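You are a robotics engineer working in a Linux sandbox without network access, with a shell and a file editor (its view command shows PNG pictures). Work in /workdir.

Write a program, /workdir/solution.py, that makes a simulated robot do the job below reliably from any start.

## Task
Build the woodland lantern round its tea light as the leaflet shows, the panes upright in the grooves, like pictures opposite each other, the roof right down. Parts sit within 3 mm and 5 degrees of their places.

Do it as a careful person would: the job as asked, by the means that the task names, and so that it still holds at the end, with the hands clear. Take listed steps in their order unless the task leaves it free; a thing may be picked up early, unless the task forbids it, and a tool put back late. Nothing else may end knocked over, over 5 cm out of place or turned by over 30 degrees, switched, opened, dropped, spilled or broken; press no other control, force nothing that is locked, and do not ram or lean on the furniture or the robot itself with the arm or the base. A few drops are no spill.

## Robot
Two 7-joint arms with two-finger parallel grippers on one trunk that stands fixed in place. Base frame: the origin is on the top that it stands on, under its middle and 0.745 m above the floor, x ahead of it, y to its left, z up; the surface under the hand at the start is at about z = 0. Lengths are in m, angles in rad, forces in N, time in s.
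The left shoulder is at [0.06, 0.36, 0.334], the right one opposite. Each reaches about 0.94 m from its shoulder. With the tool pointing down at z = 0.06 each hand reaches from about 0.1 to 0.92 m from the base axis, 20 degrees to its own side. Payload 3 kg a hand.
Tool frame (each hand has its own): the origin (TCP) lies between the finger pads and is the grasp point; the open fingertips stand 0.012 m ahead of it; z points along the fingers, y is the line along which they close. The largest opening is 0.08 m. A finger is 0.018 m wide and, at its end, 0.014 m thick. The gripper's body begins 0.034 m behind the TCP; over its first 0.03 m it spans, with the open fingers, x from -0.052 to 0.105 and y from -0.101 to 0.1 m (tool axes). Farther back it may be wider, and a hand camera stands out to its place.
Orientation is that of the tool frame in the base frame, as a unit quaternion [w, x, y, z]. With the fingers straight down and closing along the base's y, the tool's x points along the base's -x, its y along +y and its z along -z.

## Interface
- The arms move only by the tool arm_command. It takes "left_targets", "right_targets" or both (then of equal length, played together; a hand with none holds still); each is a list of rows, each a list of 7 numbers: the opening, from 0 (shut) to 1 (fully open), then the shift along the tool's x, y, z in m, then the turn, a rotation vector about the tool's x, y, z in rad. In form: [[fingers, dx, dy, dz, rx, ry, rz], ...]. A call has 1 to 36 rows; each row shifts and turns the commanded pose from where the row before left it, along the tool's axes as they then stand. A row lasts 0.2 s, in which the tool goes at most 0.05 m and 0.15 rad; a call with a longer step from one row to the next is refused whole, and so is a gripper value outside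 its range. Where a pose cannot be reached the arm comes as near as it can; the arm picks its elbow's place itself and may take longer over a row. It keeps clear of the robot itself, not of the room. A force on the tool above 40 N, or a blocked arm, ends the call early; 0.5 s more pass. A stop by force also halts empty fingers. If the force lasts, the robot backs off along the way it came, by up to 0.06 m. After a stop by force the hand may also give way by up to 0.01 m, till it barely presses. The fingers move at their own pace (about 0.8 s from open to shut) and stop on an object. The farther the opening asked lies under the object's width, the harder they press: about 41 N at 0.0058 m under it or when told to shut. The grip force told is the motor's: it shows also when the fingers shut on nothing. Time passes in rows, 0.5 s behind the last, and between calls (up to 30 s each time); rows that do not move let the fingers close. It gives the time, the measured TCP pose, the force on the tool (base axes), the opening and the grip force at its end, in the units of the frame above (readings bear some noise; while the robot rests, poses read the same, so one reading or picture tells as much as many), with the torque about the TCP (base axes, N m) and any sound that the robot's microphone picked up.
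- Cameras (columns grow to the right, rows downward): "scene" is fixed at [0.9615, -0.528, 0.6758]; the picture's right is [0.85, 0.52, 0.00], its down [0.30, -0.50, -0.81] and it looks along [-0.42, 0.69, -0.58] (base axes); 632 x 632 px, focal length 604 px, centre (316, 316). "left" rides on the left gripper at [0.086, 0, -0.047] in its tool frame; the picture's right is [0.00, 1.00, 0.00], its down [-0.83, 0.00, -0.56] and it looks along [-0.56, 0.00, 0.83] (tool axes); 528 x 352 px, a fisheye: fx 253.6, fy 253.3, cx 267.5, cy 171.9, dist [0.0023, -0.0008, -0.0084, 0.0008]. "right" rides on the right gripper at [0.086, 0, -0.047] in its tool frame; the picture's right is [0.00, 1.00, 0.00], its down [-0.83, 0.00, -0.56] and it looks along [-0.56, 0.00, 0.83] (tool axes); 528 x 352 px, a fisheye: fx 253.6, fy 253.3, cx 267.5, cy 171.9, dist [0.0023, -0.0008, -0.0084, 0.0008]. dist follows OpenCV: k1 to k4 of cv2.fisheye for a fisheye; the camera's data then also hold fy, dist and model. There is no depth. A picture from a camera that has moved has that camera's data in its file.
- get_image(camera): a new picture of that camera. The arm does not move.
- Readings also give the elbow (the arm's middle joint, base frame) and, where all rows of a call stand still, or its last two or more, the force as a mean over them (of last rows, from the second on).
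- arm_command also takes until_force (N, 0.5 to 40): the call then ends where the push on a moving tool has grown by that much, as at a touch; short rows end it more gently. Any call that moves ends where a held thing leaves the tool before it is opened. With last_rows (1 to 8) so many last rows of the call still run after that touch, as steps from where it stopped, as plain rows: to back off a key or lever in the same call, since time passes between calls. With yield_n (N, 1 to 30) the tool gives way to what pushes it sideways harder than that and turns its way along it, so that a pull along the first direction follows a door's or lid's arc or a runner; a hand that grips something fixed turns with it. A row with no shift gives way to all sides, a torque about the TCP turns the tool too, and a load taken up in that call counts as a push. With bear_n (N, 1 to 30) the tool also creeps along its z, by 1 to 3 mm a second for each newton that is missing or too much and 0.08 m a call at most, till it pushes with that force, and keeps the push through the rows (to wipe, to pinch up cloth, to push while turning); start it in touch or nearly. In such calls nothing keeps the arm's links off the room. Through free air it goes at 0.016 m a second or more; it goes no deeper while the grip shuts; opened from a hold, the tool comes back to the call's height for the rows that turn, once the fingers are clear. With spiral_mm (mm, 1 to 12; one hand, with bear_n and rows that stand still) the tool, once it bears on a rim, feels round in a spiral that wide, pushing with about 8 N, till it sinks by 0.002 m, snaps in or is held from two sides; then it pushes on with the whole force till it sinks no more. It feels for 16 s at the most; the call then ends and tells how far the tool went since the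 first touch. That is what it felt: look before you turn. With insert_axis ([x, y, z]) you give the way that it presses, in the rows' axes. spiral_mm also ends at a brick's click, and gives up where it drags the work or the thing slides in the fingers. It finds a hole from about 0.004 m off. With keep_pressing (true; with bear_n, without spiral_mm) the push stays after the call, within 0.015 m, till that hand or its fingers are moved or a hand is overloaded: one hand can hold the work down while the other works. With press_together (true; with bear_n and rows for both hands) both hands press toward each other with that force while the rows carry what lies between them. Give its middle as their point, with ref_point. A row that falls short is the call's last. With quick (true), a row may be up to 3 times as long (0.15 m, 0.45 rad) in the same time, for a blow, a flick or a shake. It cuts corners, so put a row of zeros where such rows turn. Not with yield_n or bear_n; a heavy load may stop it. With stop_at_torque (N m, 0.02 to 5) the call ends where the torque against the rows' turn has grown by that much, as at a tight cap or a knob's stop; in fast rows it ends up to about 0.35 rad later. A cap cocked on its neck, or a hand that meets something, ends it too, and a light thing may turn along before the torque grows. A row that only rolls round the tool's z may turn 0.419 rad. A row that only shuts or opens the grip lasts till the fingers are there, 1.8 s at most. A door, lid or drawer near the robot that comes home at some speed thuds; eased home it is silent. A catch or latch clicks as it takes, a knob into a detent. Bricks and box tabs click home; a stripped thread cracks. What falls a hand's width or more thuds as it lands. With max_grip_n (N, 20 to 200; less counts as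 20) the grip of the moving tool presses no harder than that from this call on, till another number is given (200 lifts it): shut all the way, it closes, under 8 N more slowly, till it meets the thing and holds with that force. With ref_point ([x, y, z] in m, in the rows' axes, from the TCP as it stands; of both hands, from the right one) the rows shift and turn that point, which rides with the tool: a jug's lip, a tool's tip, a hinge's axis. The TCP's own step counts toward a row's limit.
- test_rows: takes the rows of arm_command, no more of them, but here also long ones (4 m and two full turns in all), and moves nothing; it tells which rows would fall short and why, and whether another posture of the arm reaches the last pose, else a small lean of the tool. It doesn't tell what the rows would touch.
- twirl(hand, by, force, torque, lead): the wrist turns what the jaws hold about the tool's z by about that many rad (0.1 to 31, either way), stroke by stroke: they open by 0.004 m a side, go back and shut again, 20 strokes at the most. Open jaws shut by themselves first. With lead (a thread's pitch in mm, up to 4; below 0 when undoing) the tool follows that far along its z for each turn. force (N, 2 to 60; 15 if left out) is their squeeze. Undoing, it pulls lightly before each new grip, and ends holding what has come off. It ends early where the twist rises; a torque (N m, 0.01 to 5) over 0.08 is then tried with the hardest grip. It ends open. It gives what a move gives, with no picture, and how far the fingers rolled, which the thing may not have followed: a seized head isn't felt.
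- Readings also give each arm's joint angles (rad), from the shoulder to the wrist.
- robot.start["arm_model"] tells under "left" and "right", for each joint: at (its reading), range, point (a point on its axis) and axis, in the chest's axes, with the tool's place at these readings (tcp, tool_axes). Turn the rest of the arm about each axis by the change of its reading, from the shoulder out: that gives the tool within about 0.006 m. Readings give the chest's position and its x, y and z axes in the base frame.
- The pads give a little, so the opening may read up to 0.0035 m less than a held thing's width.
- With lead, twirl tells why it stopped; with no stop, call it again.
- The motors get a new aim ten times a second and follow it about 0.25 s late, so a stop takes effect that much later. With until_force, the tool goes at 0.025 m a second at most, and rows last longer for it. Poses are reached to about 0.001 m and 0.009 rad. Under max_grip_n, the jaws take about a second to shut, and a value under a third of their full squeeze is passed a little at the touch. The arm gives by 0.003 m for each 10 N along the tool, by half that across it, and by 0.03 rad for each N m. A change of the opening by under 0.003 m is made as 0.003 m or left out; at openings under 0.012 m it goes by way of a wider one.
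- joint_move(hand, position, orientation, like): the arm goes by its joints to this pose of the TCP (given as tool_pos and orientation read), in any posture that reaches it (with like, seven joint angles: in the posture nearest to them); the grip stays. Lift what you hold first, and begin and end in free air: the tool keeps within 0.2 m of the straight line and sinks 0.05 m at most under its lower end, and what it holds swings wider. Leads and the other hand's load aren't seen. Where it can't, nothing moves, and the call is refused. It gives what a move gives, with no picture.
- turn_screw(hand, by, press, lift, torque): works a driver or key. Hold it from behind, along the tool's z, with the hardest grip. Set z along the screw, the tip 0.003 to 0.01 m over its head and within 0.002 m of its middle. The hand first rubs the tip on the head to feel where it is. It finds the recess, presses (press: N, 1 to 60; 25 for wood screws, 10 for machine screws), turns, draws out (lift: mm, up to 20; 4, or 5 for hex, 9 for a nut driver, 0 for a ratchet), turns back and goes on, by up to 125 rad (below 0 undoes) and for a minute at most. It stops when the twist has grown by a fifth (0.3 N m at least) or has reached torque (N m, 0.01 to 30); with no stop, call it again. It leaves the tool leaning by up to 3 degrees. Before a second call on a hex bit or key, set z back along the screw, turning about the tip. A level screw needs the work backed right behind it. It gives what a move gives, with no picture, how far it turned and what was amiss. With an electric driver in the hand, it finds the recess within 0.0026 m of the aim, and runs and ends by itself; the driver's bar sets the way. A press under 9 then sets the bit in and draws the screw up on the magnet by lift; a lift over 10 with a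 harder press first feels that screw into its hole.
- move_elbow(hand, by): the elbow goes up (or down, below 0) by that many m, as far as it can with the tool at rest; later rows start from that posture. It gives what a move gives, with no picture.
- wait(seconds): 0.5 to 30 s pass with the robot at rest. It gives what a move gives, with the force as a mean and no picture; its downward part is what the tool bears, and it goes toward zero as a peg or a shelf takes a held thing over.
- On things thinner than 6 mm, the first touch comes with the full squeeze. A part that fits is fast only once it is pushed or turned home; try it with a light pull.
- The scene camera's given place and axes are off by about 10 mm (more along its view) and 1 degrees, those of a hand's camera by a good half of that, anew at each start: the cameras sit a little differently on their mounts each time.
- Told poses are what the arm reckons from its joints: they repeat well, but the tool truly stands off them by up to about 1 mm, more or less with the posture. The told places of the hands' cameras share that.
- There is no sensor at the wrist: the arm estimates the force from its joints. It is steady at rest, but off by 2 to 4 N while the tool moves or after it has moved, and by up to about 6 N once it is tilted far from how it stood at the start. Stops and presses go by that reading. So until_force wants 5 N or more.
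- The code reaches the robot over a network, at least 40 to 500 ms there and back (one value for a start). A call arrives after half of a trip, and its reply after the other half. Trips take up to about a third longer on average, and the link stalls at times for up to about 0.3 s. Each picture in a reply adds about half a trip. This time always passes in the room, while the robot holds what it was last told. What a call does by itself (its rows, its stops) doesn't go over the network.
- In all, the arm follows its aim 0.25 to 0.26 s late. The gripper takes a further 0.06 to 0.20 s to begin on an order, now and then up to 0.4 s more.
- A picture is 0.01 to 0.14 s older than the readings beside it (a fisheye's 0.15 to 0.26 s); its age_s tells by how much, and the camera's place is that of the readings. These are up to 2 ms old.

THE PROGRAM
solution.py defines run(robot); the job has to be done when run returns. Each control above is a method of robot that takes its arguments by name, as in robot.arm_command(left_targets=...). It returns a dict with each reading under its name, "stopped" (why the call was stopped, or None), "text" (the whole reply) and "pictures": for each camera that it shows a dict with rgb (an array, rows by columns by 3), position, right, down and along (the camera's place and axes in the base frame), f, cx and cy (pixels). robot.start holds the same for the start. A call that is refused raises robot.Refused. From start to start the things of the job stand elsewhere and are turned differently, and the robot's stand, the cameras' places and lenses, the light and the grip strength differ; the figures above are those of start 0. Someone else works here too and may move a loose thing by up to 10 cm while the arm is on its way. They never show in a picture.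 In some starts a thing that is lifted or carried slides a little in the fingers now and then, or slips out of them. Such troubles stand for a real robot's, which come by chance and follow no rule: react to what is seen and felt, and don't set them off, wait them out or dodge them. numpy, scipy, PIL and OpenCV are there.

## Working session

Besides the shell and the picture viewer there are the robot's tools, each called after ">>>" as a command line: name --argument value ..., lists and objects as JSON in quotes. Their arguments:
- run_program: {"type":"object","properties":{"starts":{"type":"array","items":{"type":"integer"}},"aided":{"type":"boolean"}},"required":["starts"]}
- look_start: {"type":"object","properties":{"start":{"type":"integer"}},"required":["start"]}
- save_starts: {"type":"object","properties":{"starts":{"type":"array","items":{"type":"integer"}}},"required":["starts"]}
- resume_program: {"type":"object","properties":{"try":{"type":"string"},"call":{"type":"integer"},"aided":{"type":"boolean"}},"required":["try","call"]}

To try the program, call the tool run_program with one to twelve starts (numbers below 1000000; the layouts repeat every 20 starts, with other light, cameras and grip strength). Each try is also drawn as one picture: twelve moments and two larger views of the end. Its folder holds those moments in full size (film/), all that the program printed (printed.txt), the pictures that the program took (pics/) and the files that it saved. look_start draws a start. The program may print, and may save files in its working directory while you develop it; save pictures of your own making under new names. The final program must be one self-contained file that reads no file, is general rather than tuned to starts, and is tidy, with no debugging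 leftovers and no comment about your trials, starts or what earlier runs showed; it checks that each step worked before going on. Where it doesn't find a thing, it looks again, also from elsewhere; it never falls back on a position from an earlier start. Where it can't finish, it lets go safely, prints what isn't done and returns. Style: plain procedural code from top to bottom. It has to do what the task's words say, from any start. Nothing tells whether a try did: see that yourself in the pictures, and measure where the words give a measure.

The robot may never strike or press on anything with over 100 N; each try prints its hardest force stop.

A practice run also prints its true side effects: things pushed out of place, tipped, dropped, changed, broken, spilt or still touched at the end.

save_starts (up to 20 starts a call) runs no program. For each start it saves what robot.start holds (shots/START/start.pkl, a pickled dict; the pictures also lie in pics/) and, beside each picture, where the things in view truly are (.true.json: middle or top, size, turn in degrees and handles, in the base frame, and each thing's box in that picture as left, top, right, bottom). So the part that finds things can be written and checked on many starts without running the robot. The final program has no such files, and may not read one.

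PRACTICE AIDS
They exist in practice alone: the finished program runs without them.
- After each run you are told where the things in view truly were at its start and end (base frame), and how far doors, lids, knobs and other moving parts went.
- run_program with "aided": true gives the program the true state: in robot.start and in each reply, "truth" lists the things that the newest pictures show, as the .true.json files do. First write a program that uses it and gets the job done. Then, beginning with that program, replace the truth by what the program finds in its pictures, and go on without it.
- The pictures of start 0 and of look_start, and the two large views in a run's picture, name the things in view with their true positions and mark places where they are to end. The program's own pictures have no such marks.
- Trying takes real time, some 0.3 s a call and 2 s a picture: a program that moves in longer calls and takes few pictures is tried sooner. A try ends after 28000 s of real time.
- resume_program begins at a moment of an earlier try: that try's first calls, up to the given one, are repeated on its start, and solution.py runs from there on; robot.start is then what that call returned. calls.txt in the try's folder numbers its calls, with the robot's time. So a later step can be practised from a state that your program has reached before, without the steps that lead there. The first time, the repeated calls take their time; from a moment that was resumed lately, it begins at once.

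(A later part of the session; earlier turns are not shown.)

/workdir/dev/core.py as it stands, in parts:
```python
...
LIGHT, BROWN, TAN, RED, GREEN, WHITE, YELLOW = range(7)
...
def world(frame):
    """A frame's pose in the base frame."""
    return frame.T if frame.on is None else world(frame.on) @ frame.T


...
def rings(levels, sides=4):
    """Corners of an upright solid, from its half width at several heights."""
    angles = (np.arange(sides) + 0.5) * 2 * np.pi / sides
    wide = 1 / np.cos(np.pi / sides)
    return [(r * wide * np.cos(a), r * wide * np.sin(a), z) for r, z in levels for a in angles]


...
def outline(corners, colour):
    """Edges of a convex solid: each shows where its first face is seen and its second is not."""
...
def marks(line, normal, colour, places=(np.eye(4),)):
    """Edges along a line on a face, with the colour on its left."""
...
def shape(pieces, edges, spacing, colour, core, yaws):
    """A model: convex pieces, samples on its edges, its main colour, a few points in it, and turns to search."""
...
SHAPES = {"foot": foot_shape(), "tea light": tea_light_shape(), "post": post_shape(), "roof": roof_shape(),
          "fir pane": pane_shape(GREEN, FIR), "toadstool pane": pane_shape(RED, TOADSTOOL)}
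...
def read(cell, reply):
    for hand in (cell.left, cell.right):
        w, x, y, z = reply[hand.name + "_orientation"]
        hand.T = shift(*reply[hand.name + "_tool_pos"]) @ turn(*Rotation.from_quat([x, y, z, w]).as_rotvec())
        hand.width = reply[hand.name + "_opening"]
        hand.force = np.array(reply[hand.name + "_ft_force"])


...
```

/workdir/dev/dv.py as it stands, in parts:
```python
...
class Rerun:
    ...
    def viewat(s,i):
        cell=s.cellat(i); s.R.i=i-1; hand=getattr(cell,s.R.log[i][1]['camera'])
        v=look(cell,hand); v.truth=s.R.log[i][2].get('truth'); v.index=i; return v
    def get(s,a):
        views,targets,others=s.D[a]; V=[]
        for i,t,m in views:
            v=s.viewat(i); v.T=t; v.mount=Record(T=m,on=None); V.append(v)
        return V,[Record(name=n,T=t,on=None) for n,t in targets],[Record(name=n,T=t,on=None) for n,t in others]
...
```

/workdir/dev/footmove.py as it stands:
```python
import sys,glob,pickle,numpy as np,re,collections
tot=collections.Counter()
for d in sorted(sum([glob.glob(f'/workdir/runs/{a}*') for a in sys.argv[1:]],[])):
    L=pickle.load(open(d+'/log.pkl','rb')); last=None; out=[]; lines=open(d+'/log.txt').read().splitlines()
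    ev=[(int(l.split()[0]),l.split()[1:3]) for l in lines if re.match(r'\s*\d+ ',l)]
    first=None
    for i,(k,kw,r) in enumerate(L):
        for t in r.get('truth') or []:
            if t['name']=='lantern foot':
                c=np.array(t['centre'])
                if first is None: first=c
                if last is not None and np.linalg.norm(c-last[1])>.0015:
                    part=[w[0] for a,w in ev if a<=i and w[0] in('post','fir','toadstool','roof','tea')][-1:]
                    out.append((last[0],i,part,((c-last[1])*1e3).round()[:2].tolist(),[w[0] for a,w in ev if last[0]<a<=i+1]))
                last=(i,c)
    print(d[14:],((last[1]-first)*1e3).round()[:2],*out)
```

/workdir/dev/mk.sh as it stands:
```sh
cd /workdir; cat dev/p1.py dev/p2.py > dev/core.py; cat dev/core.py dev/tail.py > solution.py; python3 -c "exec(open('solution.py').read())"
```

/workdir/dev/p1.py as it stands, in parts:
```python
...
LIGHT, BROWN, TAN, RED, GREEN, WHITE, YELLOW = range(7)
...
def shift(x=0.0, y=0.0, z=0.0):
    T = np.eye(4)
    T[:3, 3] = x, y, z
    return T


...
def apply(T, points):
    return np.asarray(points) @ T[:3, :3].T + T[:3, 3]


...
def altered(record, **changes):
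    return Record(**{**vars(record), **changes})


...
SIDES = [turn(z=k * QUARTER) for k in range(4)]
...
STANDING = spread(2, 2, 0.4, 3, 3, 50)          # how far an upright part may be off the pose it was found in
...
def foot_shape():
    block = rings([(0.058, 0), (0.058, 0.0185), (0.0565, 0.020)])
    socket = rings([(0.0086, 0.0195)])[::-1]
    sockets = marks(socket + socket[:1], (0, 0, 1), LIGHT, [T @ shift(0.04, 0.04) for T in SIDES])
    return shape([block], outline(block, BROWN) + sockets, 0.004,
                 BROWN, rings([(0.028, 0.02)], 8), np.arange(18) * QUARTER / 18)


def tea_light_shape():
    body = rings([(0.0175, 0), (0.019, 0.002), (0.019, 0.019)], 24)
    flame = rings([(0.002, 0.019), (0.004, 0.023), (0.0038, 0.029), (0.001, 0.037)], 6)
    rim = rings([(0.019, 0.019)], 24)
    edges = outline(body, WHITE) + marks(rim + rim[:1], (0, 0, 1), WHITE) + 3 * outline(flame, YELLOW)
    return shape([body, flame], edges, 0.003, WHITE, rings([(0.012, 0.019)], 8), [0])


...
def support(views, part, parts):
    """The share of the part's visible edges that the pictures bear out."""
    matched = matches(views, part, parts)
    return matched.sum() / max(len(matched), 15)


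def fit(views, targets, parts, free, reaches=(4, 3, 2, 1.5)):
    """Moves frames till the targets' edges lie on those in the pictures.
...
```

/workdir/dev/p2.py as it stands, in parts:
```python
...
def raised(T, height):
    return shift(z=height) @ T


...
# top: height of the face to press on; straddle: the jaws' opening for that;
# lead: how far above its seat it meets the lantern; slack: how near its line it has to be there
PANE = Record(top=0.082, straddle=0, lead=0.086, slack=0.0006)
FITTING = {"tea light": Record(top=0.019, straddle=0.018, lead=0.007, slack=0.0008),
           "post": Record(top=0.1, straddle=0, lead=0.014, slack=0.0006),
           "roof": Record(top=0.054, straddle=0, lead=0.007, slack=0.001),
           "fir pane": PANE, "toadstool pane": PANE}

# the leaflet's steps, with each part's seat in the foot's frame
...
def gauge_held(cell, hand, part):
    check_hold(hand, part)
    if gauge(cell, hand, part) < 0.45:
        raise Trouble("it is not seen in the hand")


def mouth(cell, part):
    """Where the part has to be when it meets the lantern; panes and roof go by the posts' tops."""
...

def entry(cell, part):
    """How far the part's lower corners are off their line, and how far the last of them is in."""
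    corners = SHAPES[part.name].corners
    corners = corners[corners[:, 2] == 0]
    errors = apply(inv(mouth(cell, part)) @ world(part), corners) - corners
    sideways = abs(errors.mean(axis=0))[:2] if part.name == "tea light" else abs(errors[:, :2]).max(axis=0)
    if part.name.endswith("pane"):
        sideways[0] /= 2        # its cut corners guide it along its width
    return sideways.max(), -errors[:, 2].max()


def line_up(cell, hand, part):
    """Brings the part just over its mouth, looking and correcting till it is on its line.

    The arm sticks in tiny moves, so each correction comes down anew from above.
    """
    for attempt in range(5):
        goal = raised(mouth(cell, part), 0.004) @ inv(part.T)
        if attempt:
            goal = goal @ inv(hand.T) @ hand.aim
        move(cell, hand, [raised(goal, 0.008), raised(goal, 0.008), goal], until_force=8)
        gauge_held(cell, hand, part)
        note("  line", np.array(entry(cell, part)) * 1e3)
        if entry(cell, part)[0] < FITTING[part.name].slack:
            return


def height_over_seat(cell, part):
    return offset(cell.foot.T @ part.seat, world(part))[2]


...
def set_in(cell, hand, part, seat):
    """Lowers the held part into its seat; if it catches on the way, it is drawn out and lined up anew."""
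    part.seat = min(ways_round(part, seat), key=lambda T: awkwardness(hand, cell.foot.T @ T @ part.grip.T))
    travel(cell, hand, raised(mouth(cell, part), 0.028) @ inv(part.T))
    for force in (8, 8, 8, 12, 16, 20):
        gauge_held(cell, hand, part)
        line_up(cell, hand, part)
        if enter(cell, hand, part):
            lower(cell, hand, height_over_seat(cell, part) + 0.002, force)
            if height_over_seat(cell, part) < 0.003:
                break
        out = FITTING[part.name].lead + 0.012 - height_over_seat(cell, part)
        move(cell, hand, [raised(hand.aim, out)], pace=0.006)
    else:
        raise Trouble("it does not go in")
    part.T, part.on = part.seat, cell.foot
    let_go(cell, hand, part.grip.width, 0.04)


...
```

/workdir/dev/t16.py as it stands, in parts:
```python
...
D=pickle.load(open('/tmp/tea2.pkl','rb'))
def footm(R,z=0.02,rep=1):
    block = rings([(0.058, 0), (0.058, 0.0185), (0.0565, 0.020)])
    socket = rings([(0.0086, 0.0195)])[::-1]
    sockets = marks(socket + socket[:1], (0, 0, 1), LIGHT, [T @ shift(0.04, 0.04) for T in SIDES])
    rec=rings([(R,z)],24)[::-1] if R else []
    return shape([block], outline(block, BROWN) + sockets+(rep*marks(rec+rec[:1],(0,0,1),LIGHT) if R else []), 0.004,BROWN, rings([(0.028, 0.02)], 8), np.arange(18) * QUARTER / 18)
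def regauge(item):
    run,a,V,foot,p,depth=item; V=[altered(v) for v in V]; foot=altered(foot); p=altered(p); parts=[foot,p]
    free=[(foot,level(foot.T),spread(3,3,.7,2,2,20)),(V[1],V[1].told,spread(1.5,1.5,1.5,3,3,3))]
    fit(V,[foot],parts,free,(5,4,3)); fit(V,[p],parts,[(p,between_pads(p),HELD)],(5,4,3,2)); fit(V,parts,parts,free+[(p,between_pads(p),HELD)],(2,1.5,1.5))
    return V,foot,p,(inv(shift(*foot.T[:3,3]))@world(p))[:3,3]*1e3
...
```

```bash
cd /workdir && python3 - <<'E'
__name__='m'
exec(open('/workdir/dev/t16.py').read())
def teal(r0,R,h0,H):
    body=rings([(r0,0),(R,h0),(R,H)],24); flame=rings([(0.002,H),(0.004,0.023),(0.0038,0.029),(0.001,0.037)],6); rim=rings([(R,H)],24)
    return shape([body,flame],outline(body,WHITE)+marks(rim+rim[:1],(0,0,1),WHITE)+3*outline(flame,YELLOW),0.003,WHITE,rings([(0.012,0.019)],8),[0])
tr=[]
for d in D:
    T={t['name']:np.array(t['centre']) for t in d[2][0].truth}; tr.append((T['electric tea light']-T['lantern foot'])*1e3+(0,0,10-18.5))
tr=np.array(tr); ok=np.array([d[-1]>3.5 for d in D]); print('true ok',tr[ok].mean(0),'stop',tr[~ok].mean(0), sorted(tr[~ok,0].round()), sorted(tr[ok,0].round()))
for R,rep,tea in ((0,1,(.0175,.019,.002,.019)),(.0209,3,(.0175,.019,.002,.019)),(.0205,3,(.0175,.019,.002,.019)),(.0209,3,(.017,.0188,.002,.019)),(.0209,3,(.018,.019,.002,.019))):
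    SHAPES['foot']=footm(R,rep=rep); SHAPES['tea light']=teal(*tea); E=[]
    for d in D:
        V,foot,p,e=regauge(d); E.append(e+world(p)[:3,2]*(18.5,18.5,0))
    E=np.array(E)-tr; print(R,tea,'measured-true',E.mean(0),E.std(0))
E
```

```text
true ok [ 0.414  0.034 24.776] stop [ 1.417  0.083 24.583] [np.float64(1.0), np.float64(1.0), np.float64(1.0), np.float64(1.0), np.float64(1.0), np.float64(1.0), np.float64(1.0), np.float64(2.0), np.float64(2.0), np.float64(2.0), np.float64(2.0), np.float64(2.0)] [np.float64(-1.0), np.float64(-1.0), np.float64(-1.0), np.float64(0.0), np.float64(0.0), np.float64(0.0), np.float64(0.0), np.float64(0.0), np.float64(0.0), np.float64(0.0), np.float64(0.0), np.float64(0.0), np.float64(0.0), np.float64(0.0), np.float64(0.0), np.float64(0.0), np.float64(1.0), np.float64(1.0), np.float64(1.0), np.float64(1.0), np.float64(1.0), np.float64(1.0), np.float64(1.0), np.float64(1.0), np.float64(1.0), np.float64(1.0), np.float64(1.0), np.float64(2.0), np.float64(2.0)]
0 (0.0175, 0.019, 0.002, 0.019) measured-true [-0.463 -0.051 -0.785] [0.528 0.357 0.359]
0.0209 (0.0175, 0.019, 0.002, 0.019) measured-true [-0.27   0.058 -0.775] [0.382 0.374 0.361]
0.0205 (0.0175, 0.019, 0.002, 0.019) measured-true [-0.18  -0.034 -0.629] [0.426 0.381 0.344]
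0.0209 (0.017, 0.0188, 0.002, 0.019) measured-true [-0.702  0.313 -0.571] [0.393 0.377 0.39 ]
0.0209 (0.018, 0.019, 0.002, 0.019) measured-true [-0.124 -0.02  -0.789] [0.377 0.369 0.374]
```

```bash
cd /workdir && sed -i 's/rings(\[(0.0175, 0), (0.019, 0.002), (0.019, 0.019)\], 24)/rings([(0.018, 0), (0.019, 0.002), (0.019, 0.019)], 24)/' dev/p1.py && python3 - <<'E'
__name__='m'
exec(open('/workdir/dev/t16.py').read())
tr=[]
for d in D:
    T={t['name']:np.array(t['centre']) for t in d[2][0].truth}; tr.append((T['electric tea light']-T['lantern foot'])*1e3+(0,0,10-18.5))
tr=np.array(tr)
runs=['025_start86','025_start87','025_start88','025_start89','025_start91','031_start100','031_start104','023_start80','023_start83']
early=[];late=[]
for run in runs:
    X=Rerun(run); M={X.R.log[i][1]['camera']:m for a in X.D for i,t,m in X.D[a][0]}; F=[p for p in X.get(min(X.D))[2] if p.name=='foot'][0]
    for i,(k,kw,r) in enumerate(X.R.log[:33]):
        if k=='get_image': v=X.viewat(i); v.mount=Record(T=M[kw['camera']],on=None); v.maps=None; early.append((v,F))
    for a in sorted(X.D)[3::6]:
        V,T,O=X.get(a)
        if T[0].name=='foot': late.append((V,T,O))
for R,rep in ((0,1),(.0207,1),(.0207,2)):
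    SHAPES['foot']=footm(R,rep=rep); E=[]
    for d in D:
        V,foot,p,e=regauge(d); E.append(e+world(p)[:3,2]*(18.5,18.5,0))
    E=np.array(E)-tr; S=[]
    for v,F in early:
        f=altered(F); fit([v],[f],[],[(f,F.T,2*STANDING)]); S.append(support([v],f,[]))
    S2=[support(V,T[0],T+O) for V,T,O in late]
    print(R,rep,'measured-true',E.mean(0)[:2],E.std(0)[:2],'survey shares',np.percentile(S,[0,5,50]),'gauge shares',np.percentile(S2,[0,5,50]))
E
```

```text
0 1 measured-true [-0.282 -0.161] [0.496 0.346] survey shares [0.816 0.859 0.951] gauge shares [0.693 0.738 0.931]
0.0207 1 measured-true [-0.233 -0.123] [0.487 0.355] survey shares [0.818 0.841 0.928] gauge shares [0.68  0.735 0.918]
0.0207 2 measured-true [-0.122 -0.082] [0.464 0.365] survey shares [0.754 0.807 0.912] gauge shares [0.668 0.728 0.904]
```

```bash
cd /workdir && python3 - <<'E'
def sub(path, pairs):
    s=open(path).read()
    for a,b in pairs:
        assert s.count(a)==1,(s.count(a),a)
        s=s.replace(a,b)
    open(path,'w').write(s)
sub('dev/p1.py',[
('''    socket = rings([(0.0086, 0.0195)])[::-1]
    sockets = marks(socket + socket[:1], (0, 0, 1), LIGHT, [T @ shift(0.04, 0.04) for T in SIDES])
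    return shape([block], outline(block, BROWN) + sockets, 0.004,
''','''    socket, recess = rings([(0.0086, 0.0195)])[::-1], rings([(0.0208, 0.020)], 24)[::-1]
    holes = (marks(socket + socket[:1], (0, 0, 1), LIGHT, [T @ shift(0.04, 0.04) for T in SIDES])
             + marks(recess + recess[:1], (0, 0, 1), LIGHT))
    return shape([block], outline(block, BROWN) + holes, 0.004,
''')])
sub('dev/p2.py',[
('''# lead: how far above its seat it meets the lantern; slack: how near its line it has to be there
PANE = Record(top=0.082, straddle=0, lead=0.086, slack=0.0006)
FITTING = {"tea light": Record(top=0.019, straddle=0.018, lead=0.007, slack=0.0008),
           "post": Record(top=0.1, straddle=0, lead=0.014, slack=0.0006),
           "roof": Record(top=0.054, straddle=0, lead=0.007, slack=0.001),
           "fir pane": PANE, "toadstool pane": PANE}
''','''# lead: how far above its seat it meets the lantern; slack: how near its line it has to be there;
# past: how far beyond its seat the hand may push it
PANE = Record(top=0.082, straddle=0, lead=0.086, slack=0.0006, past=0.002)
FITTING = {"tea light": Record(top=0.019, straddle=0.018, lead=0.007, slack=0.0006, past=0),
           "post": Record(top=0.1, straddle=0, lead=0.014, slack=0.0006, past=0.002),
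           "roof": Record(top=0.054, straddle=0, lead=0.007, slack=0.001, past=0.002),
           "fir pane": PANE, "toadstool pane": PANE}

# one attempt after another at setting a part in: the force allowed, and how far beside its line it is aimed
ATTEMPTS = [(8, (0, 0)), (8, (-0.0006, 0)), (8, (0, 0)), (12, (0.0006, 0)), (12, (0, -0.0006)), (16, (0, 0.0006)),
            (20, (0, 0))]
'''),
('''def entry(cell, part):
''','''def entry(cell, part, aside=(0, 0)):
'''),
('''    errors = apply(inv(mouth(cell, part)) @ world(part), corners) - corners
''','''    errors = apply(inv(shift(*aside) @ mouth(cell, part)) @ world(part), corners) - corners
'''),
('''def line_up(cell, hand, part):
''','''def line_up(cell, hand, part, aside):
'''),
('''    for attempt in range(5):
        goal = raised(mouth(cell, part), 0.004) @ inv(part.T)
        if attempt:
''','''    for correction in range(5):
        goal = shift(*aside, 0.004) @ mouth(cell, part) @ inv(part.T)
        if correction:
'''),
('''        if entry(cell, part)[0] < FITTING[part.name].slack:
''','''        if entry(cell, part, aside)[0] < FITTING[part.name].slack:
'''),
('''    for force in (8, 8, 8, 12, 16, 20):
        gauge_held(cell, hand, part)
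        line_up(cell, hand, part)
''','''    for force, aside in ATTEMPTS:
        gauge_held(cell, hand, part)
        line_up(cell, hand, part, aside)
'''),
('''height_over_seat(cell, part) + 0.002, force)''','''height_over_seat(cell, part) + FITTING[part.name].past, force)'''),
])
E
sh dev/mk.sh && echo 'STEPS = STEPS[:1]' >> solution.py
cat > dev/tea.sh <<'E'
python3 /workdir/dev/footmove.py $1 | cut -c1-120 | tr '\n' ';'; echo; for d in /workdir/runs/$1_*; do echo -n "$(basename $d): "; grep -E " line| enter|TROUBLE|lower|press" $d/log.txt | sed -E 's/^ *[0-9]+ +//; s/(\.[0-9])[0-9]+/\1/g; s/lower (-?[0-9.]+) (T|F)[a-z]+ \[[^ ]+ +[^ ]+ +([^ ]+) *\].*/L\1\2/; s/line \[([^ ]+) .*/l\1/' | tr '\n' ' ' | cut -c1-200; done
E
```

```text
(no output)
```

>>> run_program --starts '[89,100,111,104,119,91]' --aided true

```text
start 89: the program ran to its end; ended at 127 s after 63 calls; force stops 0; side effects: none; picture: runs/035_start89/film.png
truly, at the start (base frame, m): electric tea light middle [0.717, 0.107, 0.028], turned 168.0 degrees; grooved post middle [0.46, 0.146, 0.059], turned 90.0 degrees; grooved post middle [0.46, 0.192, 0.059], turned 90.0 degrees; grooved post middle [0.46, 0.238, 0.059], turned 90.0 degrees; grooved post middle [0.46, 0.284, 0.059], turned 90.0 degrees; fir pane middle [0.465, -0.165, 0.05], turned 90.0 degrees; toadstool pane middle [0.465, -0.27, 0.05], turned 90.0 degrees; toadstool pane middle [0.56, -0.165, 0.05], turned 90.0 degrees; fir pane middle [0.56, -0.27, 0.05], turned 90.0 degrees; lantern roof middle [0.606, 0.261, 0.036], turned -59.0 degrees; lantern leaflet middle [0.292, -0.1, 0.133], turned 90.0 degrees; lantern foot middle [0.54, 0.0, 0.019], turned 90.0 degrees; lantern kit board middle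 [0.575, 0.0, 0.012], turned 90.0 degrees
truly, at the end (base frame, m): electric tea light middle [0.54, -0.001, 0.041], turned 167.0 degrees; grooved post middle [0.46, 0.146, 0.059], turned 90.0 degrees; grooved post middle [0.46, 0.192, 0.059], turned 90.0 degrees; grooved post middle [0.46, 0.238, 0.059], turned 90.0 degrees; grooved post middle [0.46, 0.284, 0.059], turned 90.0 degrees; fir pane middle [0.465, -0.165, 0.05], turned 90.0 degrees; toadstool pane middle [0.465, -0.27, 0.05], turned 90.0 degrees; toadstool pane middle [0.56, -0.165, 0.05], turned 90.0 degrees; fir pane middle [0.56, -0.27, 0.05], turned 90.0 degrees; lantern roof middle [0.606, 0.261, 0.036], turned -59.0 degrees; lantern leaflet middle [0.292, -0.1, 0.133], turned 90.0 degrees; lantern foot middle [0.54, 0.0, 0.019], turned 90.0 degrees; lantern kit board middle [0.575, 0.0, 0.012], turned 90.0 degrees
 62   gauge [0.84 0.91 1. 0.98] seat [-0.3 -0.6 -0.5 3.5 -1.1 0.3]
The lantern is built.
 calls 64 cpu 39

start 100: the program ran to its end; ended at 139 s after 70 calls; force stops 0; side effects: none; picture: runs/035_start100/film.png
truly, at the start (base frame, m): electric tea light middle [0.667, 0.159, 0.028], turned 166.0 degrees; grooved post middle [0.41, 0.196, 0.059], turned 90.0 degrees; grooved post middle [0.41, 0.242, 0.059], turned 90.0 degrees; grooved post middle [0.41, 0.288, 0.059], turned 90.0 degrees; grooved post middle [0.41, 0.334, 0.059], turned 90.0 degrees; fir pane middle [0.415, -0.115, 0.05], turned 90.0 degrees; toadstool pane middle [0.415, -0.22, 0.05], turned 90.0 degrees; toadstool pane middle [0.51, -0.115, 0.05], turned 90.0 degrees; fir pane middle [0.51, -0.22, 0.05], turned 90.0 degrees; lantern roof middle [0.555, 0.374, 0.036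], turned 161.0 degrees; lantern foot middle [0.49, 0.05, 0.019], turned 90.0 degrees; lantern kit board middle [0.525, 0.05, 0.012], turned 90.0 degrees; lantern leaflet middle [0.231, 0.014, 0.133], turned 87.0 degrees
truly, at the end (base frame, m): electric tea light middle [0.49, 0.05, 0.041], turned 154.0 degrees; grooved post middle [0.41, 0.196, 0.059], turned 90.0 degrees; grooved post middle [0.41, 0.242, 0.059], turned 90.0 degrees; grooved post middle [0.41, 0.288, 0.059], turned 90.0 degrees; grooved post middle [0.41, 0.334, 0.059], turned 90.0 degrees; fir pane middle [0.415, -0.115, 0.05], turned 90.0 degrees; toadstool pane middle [0.415, -0.22, 0.05], turned 90.0 degrees; toadstool pane middle [0.51, -0.115, 0.05], turned 90.0 degrees; fir pane middle [0.51, -0.22, 0.05], turned 90.0 degrees; lantern roof middle [0.555, 0.374, 0.036], turned 161.0 degrees; lantern foot middle [0.49, 0.05, 0.019], turned 90.0 degrees; lantern kit board middle [0.525, 0.05, 0.012], turned 90.0 degrees; lantern leaflet middle [0.231, 0.014, 0.133], turned 87.0 degrees
 69   gauge [0.86 0.78 0.98 0.82] seat [-0.4 0.3 -0.3 -2.6 -2.7 -0.4]
The lantern is built.
 calls 71 cpu 45

start 111: the program ran to its end; ended at 149 s after 63 calls; force stops 0; side effects: none; picture: runs/035_start111/film.png
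truly, at the start (base frame, m): electric tea light middle [0.62, 0.121, 0.028], turned 134.0 degrees; grooved post middle [0.46, 0.146, 0.059], turned 90.0 degrees; grooved post middle [0.46, 0.192, 0.059], turned 90.0 degrees; grooved post middle [0.46, 0.238, 0.059], turned 90.0 degrees; grooved post middle [0.46, 0.284, 0.059], turned 90.0 degrees; fir pane middle [0.465, -0.165, 0.05], turned 90.0 degrees; toadstool pane middle [0.465, -0.27, 0.05], turned 90.0 degrees; toadstool pane middle [0.56, -0.165, 0.05], turned 90.0 degrees; fir pane middle [0.56, -0.27, 0.05], turned 90.0 degrees; lantern roof middle [0.596, 0.268, 0.036], turned 131.0 degrees; lantern leaflet middle [0.28, -0.007, 0.133], turned 86.0 degrees; lantern foot middle [0.54, 0.0, 0.019], turned 90.0 degrees; lantern kit board middle [0.575, 0.0, 0.012], turned 90.0 degrees
truly, at the end (base frame, m): electric tea light middle [0.54, 0.0, 0.041], turned 134.0 degrees; grooved post middle [0.46, 0.146, 0.059], turned 90.0 degrees; grooved post middle [0.46, 0.192, 0.059], turned 90.0 degrees; grooved post middle [0.46, 0.238, 0.059], turned 90.0 degrees; grooved post middle [0.46, 0.284, 0.059], turned 90.0 degrees; fir pane middle [0.465, -0.165, 0.05], turned 90.0 degrees; toadstool pane middle [0.465, -0.27, 0.05], turned 90.0 degrees; toadstool pane middle [0.56, -0.165, 0.05], turned 90.0 degrees; fir pane middle [0.56, -0.27, 0.05], turned 90.0 degrees; lantern roof middle [0.596, 0.268, 0.036], turned 131.0 degrees; lantern foot middle [0.54, 0.0, 0.019], turned 90.0 degrees; lantern leaflet middle [0.28, -0.007, 0.133], turned 86.0 degrees; lantern kit board middle [0.575, 0.0, 0.012], turned 90.0 degrees
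 62   gauge [0.78 0.81 0.98 0.95] seat [-0.2 -0.1 -0.4 -1.1 1.6 -0.1]
The lantern is built.
 calls 64 cpu 51

start 104: the program ran to its end; ended at 131 s after 60 calls; force stops 0; side effects: none; picture: runs/035_start104/film.png
truly, at the start (base frame, m): electric tea light middle [0.665, 0.186, 0.028], turned -130.0 degrees; grooved post middle [0.41, 0.146, 0.059], turned 90.0 degrees; grooved post middle [0.41, 0.192, 0.059], turned 90.0 degrees; grooved post middle [0.41, 0.238, 0.059], turned 90.0 degrees; grooved post middle [0.41, 0.284, 0.059], turned 90.0 degrees; fir pane middle [0.415, -0.165, 0.05], turned 90.0 degrees; toadstool pane middle [0.415, -0.27, 0.05], turned 90.0 degrees; toadstool pane middle [0.51, -0.165, 0.05], turned 90.0 degrees; fir pane middle [0.51, -0.27, 0.05], turned 90.0 degrees; lantern roof middle [0.557, 0.344, 0.036], turned -151.0 degrees; lantern foot middle [0.49, 0.0, 0.019], turned 90.0 degrees; lantern kit board middle [0.525, 0.0, 0.012], turned 90.0 degrees; lantern leaflet middle [0.241, 0.041, 0.133], turned 89.0 degrees
truly, at the end (base frame, m): electric tea light middle [0.491, 0.001, 0.041], turned -129.0 degrees; grooved post middle [0.41, 0.146, 0.059], turned 90.0 degrees; grooved post middle [0.41, 0.192, 0.059], turned 90.0 degrees; grooved post middle [0.41, 0.238, 0.059], turned 90.0 degrees; grooved post middle [0.41, 0.284, 0.059], turned 90.0 degrees; fir pane middle [0.415, -0.165, 0.05], turned 90.0 degrees; toadstool pane middle [0.415, -0.27, 0.05], turned 90.0 degrees; toadstool pane middle [0.51, -0.165, 0.05], turned 90.0 degrees; fir pane middle [0.51, -0.27, 0.05], turned 90.0 degrees; lantern roof middle [0.557, 0.344, 0.036], turned -151.0 degrees; lantern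 foot middle [0.49, 0.0, 0.019], turned 90.0 degrees; lantern leaflet middle [0.241, 0.041, 0.133], turned 89.0 degrees; lantern kit board middle [0.525, 0.0, 0.012], turned 90.0 degrees
 59   gauge [0.86 0.88 0.99 0.97] seat [-0.2 0.5 -0.4 0. 0.4 -1.3]
The lantern is built.
 calls 61 cpu 40

start 119: the program ran to its end; ended at 132 s after 63 calls; force stops 0; side effects: none; picture: runs/035_start119/film.png
truly, at the start (base frame, m): electric tea light middle [0.661, 0.185, 0.028], turned 146.0 degrees; grooved post middle [0.46, 0.146, 0.059], turned 90.0 degrees; grooved post middle [0.46, 0.192, 0.059], turned 90.0 degrees; grooved post middle [0.46, 0.238, 0.059], turned 90.0 degrees; grooved post middle [0.46, 0.284, 0.059], turned 90.0 degrees; fir pane middle [0.465, -0.165, 0.05], turned 90.0 degrees; toadstool pane middle [0.465, -0.27, 0.05], turned 90.0 degrees; toadstool pane middle [0.56, -0.165, 0.05], turned 90.0 degrees; fir pane middle [0.56, -0.27, 0.05], turned 90.0 degrees; lantern roof middle [0.569, 0.325, 0.036], turned -89.0 degrees; lantern foot middle [0.54, 0.0, 0.019], turned 90.0 degrees; lantern leaflet middle [0.298, -0.02, 0.133], turned 89.0 degrees; lantern kit board middle [0.575, 0.0, 0.012], turned 90.0 degrees
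truly, at the end (base frame, m): electric tea light middle [0.54, 0.0, 0.041], turned 148.0 degrees; grooved post middle [0.46, 0.146, 0.059], turned 90.0 degrees; grooved post middle [0.46, 0.192, 0.059], turned 90.0 degrees; grooved post middle [0.46, 0.238, 0.059], turned 90.0 degrees; grooved post middle [0.46, 0.284, 0.059], turned 90.0 degrees; fir pane middle [0.465, -0.165, 0.05], turned 90.0 degrees; toadstool pane middle [0.465, -0.27, 0.05], turned 90.0 degrees; toadstool pane middle [0.56, -0.165, 0.05], turned 90.0 degrees; fir pane middle [0.56, -0.27, 0.05], turned 90.0 degrees; lantern roof middle [0.569, 0.325, 0.036], turned -89.0 degrees; lantern leaflet middle [0.298, -0.02, 0.133], turned 89.0 degrees; lantern foot middle [0.54, 0.0, 0.019], turned 90.0 degrees; lantern kit board middle [0.575, 0.0, 0.012], turned 90.0 degrees
 62   gauge [0.77 0.86 0.98 0.98] seat [-0.31 -0.02 -0.56 0.47 0.89 0.59]
The lantern is built.
 calls 64 cpu 42

start 91: the program ran to its end; ended at 138 s after 63 calls; force stops 0; side effects: none; picture: runs/035_start91/film.png
truly, at the start (base frame, m): electric tea light middle [0.62, 0.121, 0.028], turned 134.0 degrees; grooved post middle [0.46, 0.146, 0.059], turned 90.0 degrees; grooved post middle [0.46, 0.192, 0.059], turned 90.0 degrees; grooved post middle [0.46, 0.238, 0.059], turned 90.0 degrees; grooved post middle [0.46, 0.284, 0.059], turned 90.0 degrees; fir pane middle [0.465, -0.165, 0.05], turned 90.0 degrees; toadstool pane middle [0.465, -0.27, 0.05], turned 90.0 degrees; toadstool pane middle [0.56, -0.165, 0.05], turned 90.0 degrees; fir pane middle [0.56, -0.27, 0.05], turned 90.0 degrees; lantern roof middle [0.596, 0.268, 0.036], turned 131.0 degrees; lantern foot middle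 [0.54, 0.0, 0.019], turned 90.0 degrees; lantern kit board middle [0.575, 0.0, 0.012], turned 90.0 degrees
truly, at the end (base frame, m): electric tea light middle [0.54, 0.001, 0.041], turned 134.0 degrees; grooved post middle [0.46, 0.146, 0.059], turned 90.0 degrees; grooved post middle [0.46, 0.192, 0.059], turned 90.0 degrees; grooved post middle [0.46, 0.238, 0.059], turned 90.0 degrees; grooved post middle [0.46, 0.284, 0.059], turned 90.0 degrees; fir pane middle [0.465, -0.165, 0.05], turned 90.0 degrees; toadstool pane middle [0.465, -0.27, 0.05], turned 90.0 degrees; toadstool pane middle [0.56, -0.165, 0.05], turned 90.0 degrees; fir pane middle [0.56, -0.27, 0.05], turned 90.0 degrees; lantern roof middle [0.596, 0.268, 0.036], turned 131.0 degrees; lantern foot middle [0.54, 0.0, 0.019], turned 90.0 degrees; lantern leaflet middle [0.28, -0.007, 0.133], turned 86.0 degrees; lantern kit board middle [0.575, 0.0, 0.012], turned 90.0 degrees
 62   gauge [0.81 0.82 0.99 0.81] seat [-0.3 0.5 -0.4 -4.2 0.5 -1.7]
The lantern is built.
 calls 64 cpu 41
```

```bash
cd /workdir && cp dev/final_v1.py solution.py; sh dev/tea.sh 035; grep -h " cal " runs/035_*/log.txt | sed -E 's/.*\] \[([0-9. ]+)\] \[[0-9. ]+\]$/\1/' | head -12
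```

```text
035_start100 [0. 0.];035_start104 [0. 0.];035_start111 [0. 0.];035_start119 [0. 0.];035_start89 [0. 0.];035_start91 [0. 0.];
035_start100: l0.3 L10.8T enter 0.5 1.6 l0.4 L11.4F enter 0.5 6.7 L0.1F L29.0T press True 0.0 
035_start104: l0.3 L11.6F enter 0.2 6.5 L0.3F L29.0T press True 0.1 
035_start111: l2. l0.2 L10.9F enter 0.2 7.1 L-0.2F L29.0T press True -0.8 
035_start119: l0.8 l0.1 L11.2F enter 0.2 6.2 L0.6F L29.0T press True -0.2 
035_start89: l1.5 l0.6 L11.2F enter 1.0 6.8 L0.0F L29.0T press True -0.3 
035_start91: l1.1 l0.2 L10.6F enter 0.6 6.4 L0.4F L29.0T press True -0.3 
0.84 0.88 0.83 0.83 0.93 0.96 0.91
0.92 0.92 0.89 0.79 0.91 0.93 0.9 
0.89 0.81 0.85 0.92 0.94 0.95 0.95
0.92 0.87 0.96 0.93 0.94 0.97 0.96
0.89 0.89 0.9 0.91 0.94 0.97 0.98
0.9 0.81 0.85 0.83 0.87 0.94 0.95
0.95 0.91 0.9 0.89 0.96 0.96 0.98
0.93 0.89 0.94 0.89 1. 0.91 0.98
0.87 0.83 0.83 0.88 0.96 0.97 0.98
0.91 0.86 0.93 0.88 0.98 0.96 0.97
0.91 0.92 0.86 0.88 0.94 0.96 0.96
0.89 0.83 0.87 0.83 0.9 0.94 0.96
```

```bash
cd /workdir && ls dev && cat dev/final.py && python3 dev/final.py && cp solution.py dev/final_v2.py && wc -l solution.py && diff dev/final_v1.py solution.py
```

```text
base.py
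core.py
dv.py
endv.py
ev.py
exp1.py
exp2.py
exp3.py
exp4.py
exp5.py
exp6.py
fallen.pkl
final.py
final_v1.py
footmove.py
fp.py
fq.py
fs.py
lastpane.py
m0.pkl
mk.sh
mont.py
moved.py
ov.py
p1.py
p1_v1.py
p1_v2.py
p1_v3.py
p2.py
p2_v1.py
p2_v2.py
p2_v3.py
posts.pkl
pv.py
show.py
sm.sh
st.py
t1.py
t10.py
t11.py
t12.py
t13.py
t14.py
t15.py
t16.py
t2.py
t3.py
t4.py
t5.py
t6.py
t7.py
t8.py
t9.py
tail.py
tea.sh
tl.py
tr.py
vis0.py
z.py
"""builds the clean solution.py: p1 + p2 without the note() statements"""
import ast,sys
src=open('/workdir/dev/p1.py').read()+open('/workdir/dev/p2.py').read()
def isnote(n): return isinstance(n,ast.Expr) and isinstance(n.value,ast.Call) and getattr(n.value.func,'id','')=='note'
drop=set()
for n in ast.walk(ast.parse(src)):
    if isnote(n) or (isinstance(n,ast.If) and not n.orelse and all(map(isnote,n.body))): drop|=set(range(n.lineno,n.end_lineno+1))
out=''.join(l for i,l in enumerate(src.splitlines(True),1) if i not in drop)
open(sys.argv[1] if len(sys.argv)>1 else '/workdir/solution.py','w').write(out); exec(out,{})
for i,l in enumerate(out.splitlines(),1):
    if len(l)>120: print(i,len(l),l)
print(len(out.splitlines()),'lines')
1459 lines
1459 solution.py
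159,161c159,162
<     socket = rings([(0.0086, 0.0195)])[::-1]
<     sockets = marks(socket + socket[:1], (0, 0, 1), LIGHT, [T @ shift(0.04, 0.04) for T in SIDES])
<     return shape([block], outline(block, BROWN) + sockets, 0.004,
---
>     socket, recess = rings([(0.0086, 0.0195)])[::-1], rings([(0.0208, 0.020)], 24)[::-1]
>     holes = (marks(socket + socket[:1], (0, 0, 1), LIGHT, [T @ shift(0.04, 0.04) for T in SIDES])
>              + marks(recess + recess[:1], (0, 0, 1), LIGHT))
>     return shape([block], outline(block, BROWN) + holes, 0.004,
166,168c167,169
<     body = rings([(0.0165, 0), (0.0185, 0.0025), (0.0185, 0.019)], 24)
<     flame = rings([(0.0025, 0.019), (0.0045, 0.024), (0.0038, 0.029), (0.0008, 0.038)], 6)
<     rim = rings([(0.0185, 0.019)], 24)
---
>     body = rings([(0.018, 0), (0.019, 0.002), (0.019, 0.019)], 24)
>     flame = rings([(0.002, 0.019), (0.004, 0.023), (0.0038, 0.029), (0.001, 0.037)], 6)
>     rim = rings([(0.019, 0.019)], 24)
1228,1232c1229,1234
< # lead: how far above its seat it meets the lantern; slack: how near its line it has to be there
< PANE = Record(top=0.082, straddle=0, lead=0.086, slack=0.0006)
< FITTING = {"tea light": Record(top=0.019, straddle=0.018, lead=0.007, slack=0.0008),
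<            "post": Record(top=0.1, straddle=0, lead=0.014, slack=0.0006),
<            "roof": Record(top=0.054, straddle=0, lead=0.007, slack=0.001),
---
> # lead: how far above its seat it meets the lantern; slack: how near its line it has to be there;
> # past: how far beyond its seat the hand may push it
> PANE = Record(top=0.082, straddle=0, lead=0.086, slack=0.0006, past=0.002)
> FITTING = {"tea light": Record(top=0.019, straddle=0.018, lead=0.007, slack=0.0006, past=0),
>            "post": Record(top=0.1, straddle=0, lead=0.014, slack=0.0006, past=0.002),
>            "roof": Record(top=0.054, straddle=0, lead=0.007, slack=0.001, past=0.002),
1234a1237,1240
> # one attempt after another at setting a part in: the force allowed, and how far beside its line it is aimed
> ATTEMPTS = [(8, (0, 0)), (8, (-0.0006, 0)), (8, (0, 0)), (12, (0.0006, 0)), (12, (0, -0.0006)), (16, (0, 0.0006)),
>             (20, (0, 0))]
> 
1284c1290
< def entry(cell, part):
---
> def entry(cell, part, aside=(0, 0)):
1288c1294
<     errors = apply(inv(mouth(cell, part)) @ world(part), corners) - corners
---
>     errors = apply(inv(shift(*aside) @ mouth(cell, part)) @ world(part), corners) - corners
1295c1301
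< def line_up(cell, hand, part):
---
> def line_up(cell, hand, part, aside):
1300,1302c1306,1308
<     for attempt in range(5):
<         goal = raised(mouth(cell, part), 0.004) @ inv(part.T)
<         if attempt:
---
>     for correction in range(5):
>         goal = shift(*aside, 0.004) @ mouth(cell, part) @ inv(part.T)
>         if correction:
1306c1312
<         if entry(cell, part)[0] < FITTING[part.name].slack:
---
>         if entry(cell, part, aside)[0] < FITTING[part.name].slack:
1326c1332
<     for force in (8, 8, 8, 12, 16, 20):
---
>     for force, aside in ATTEMPTS:
1328c1334
<         line_up(cell, hand, part)
---
>         line_up(cell, hand, part, aside)
1330c1336
<             lower(cell, hand, height_over_seat(cell, part) + 0.002, force)
---
>             lower(cell, hand, height_over_seat(cell, part) + FITTING[part.name].past, force)
```

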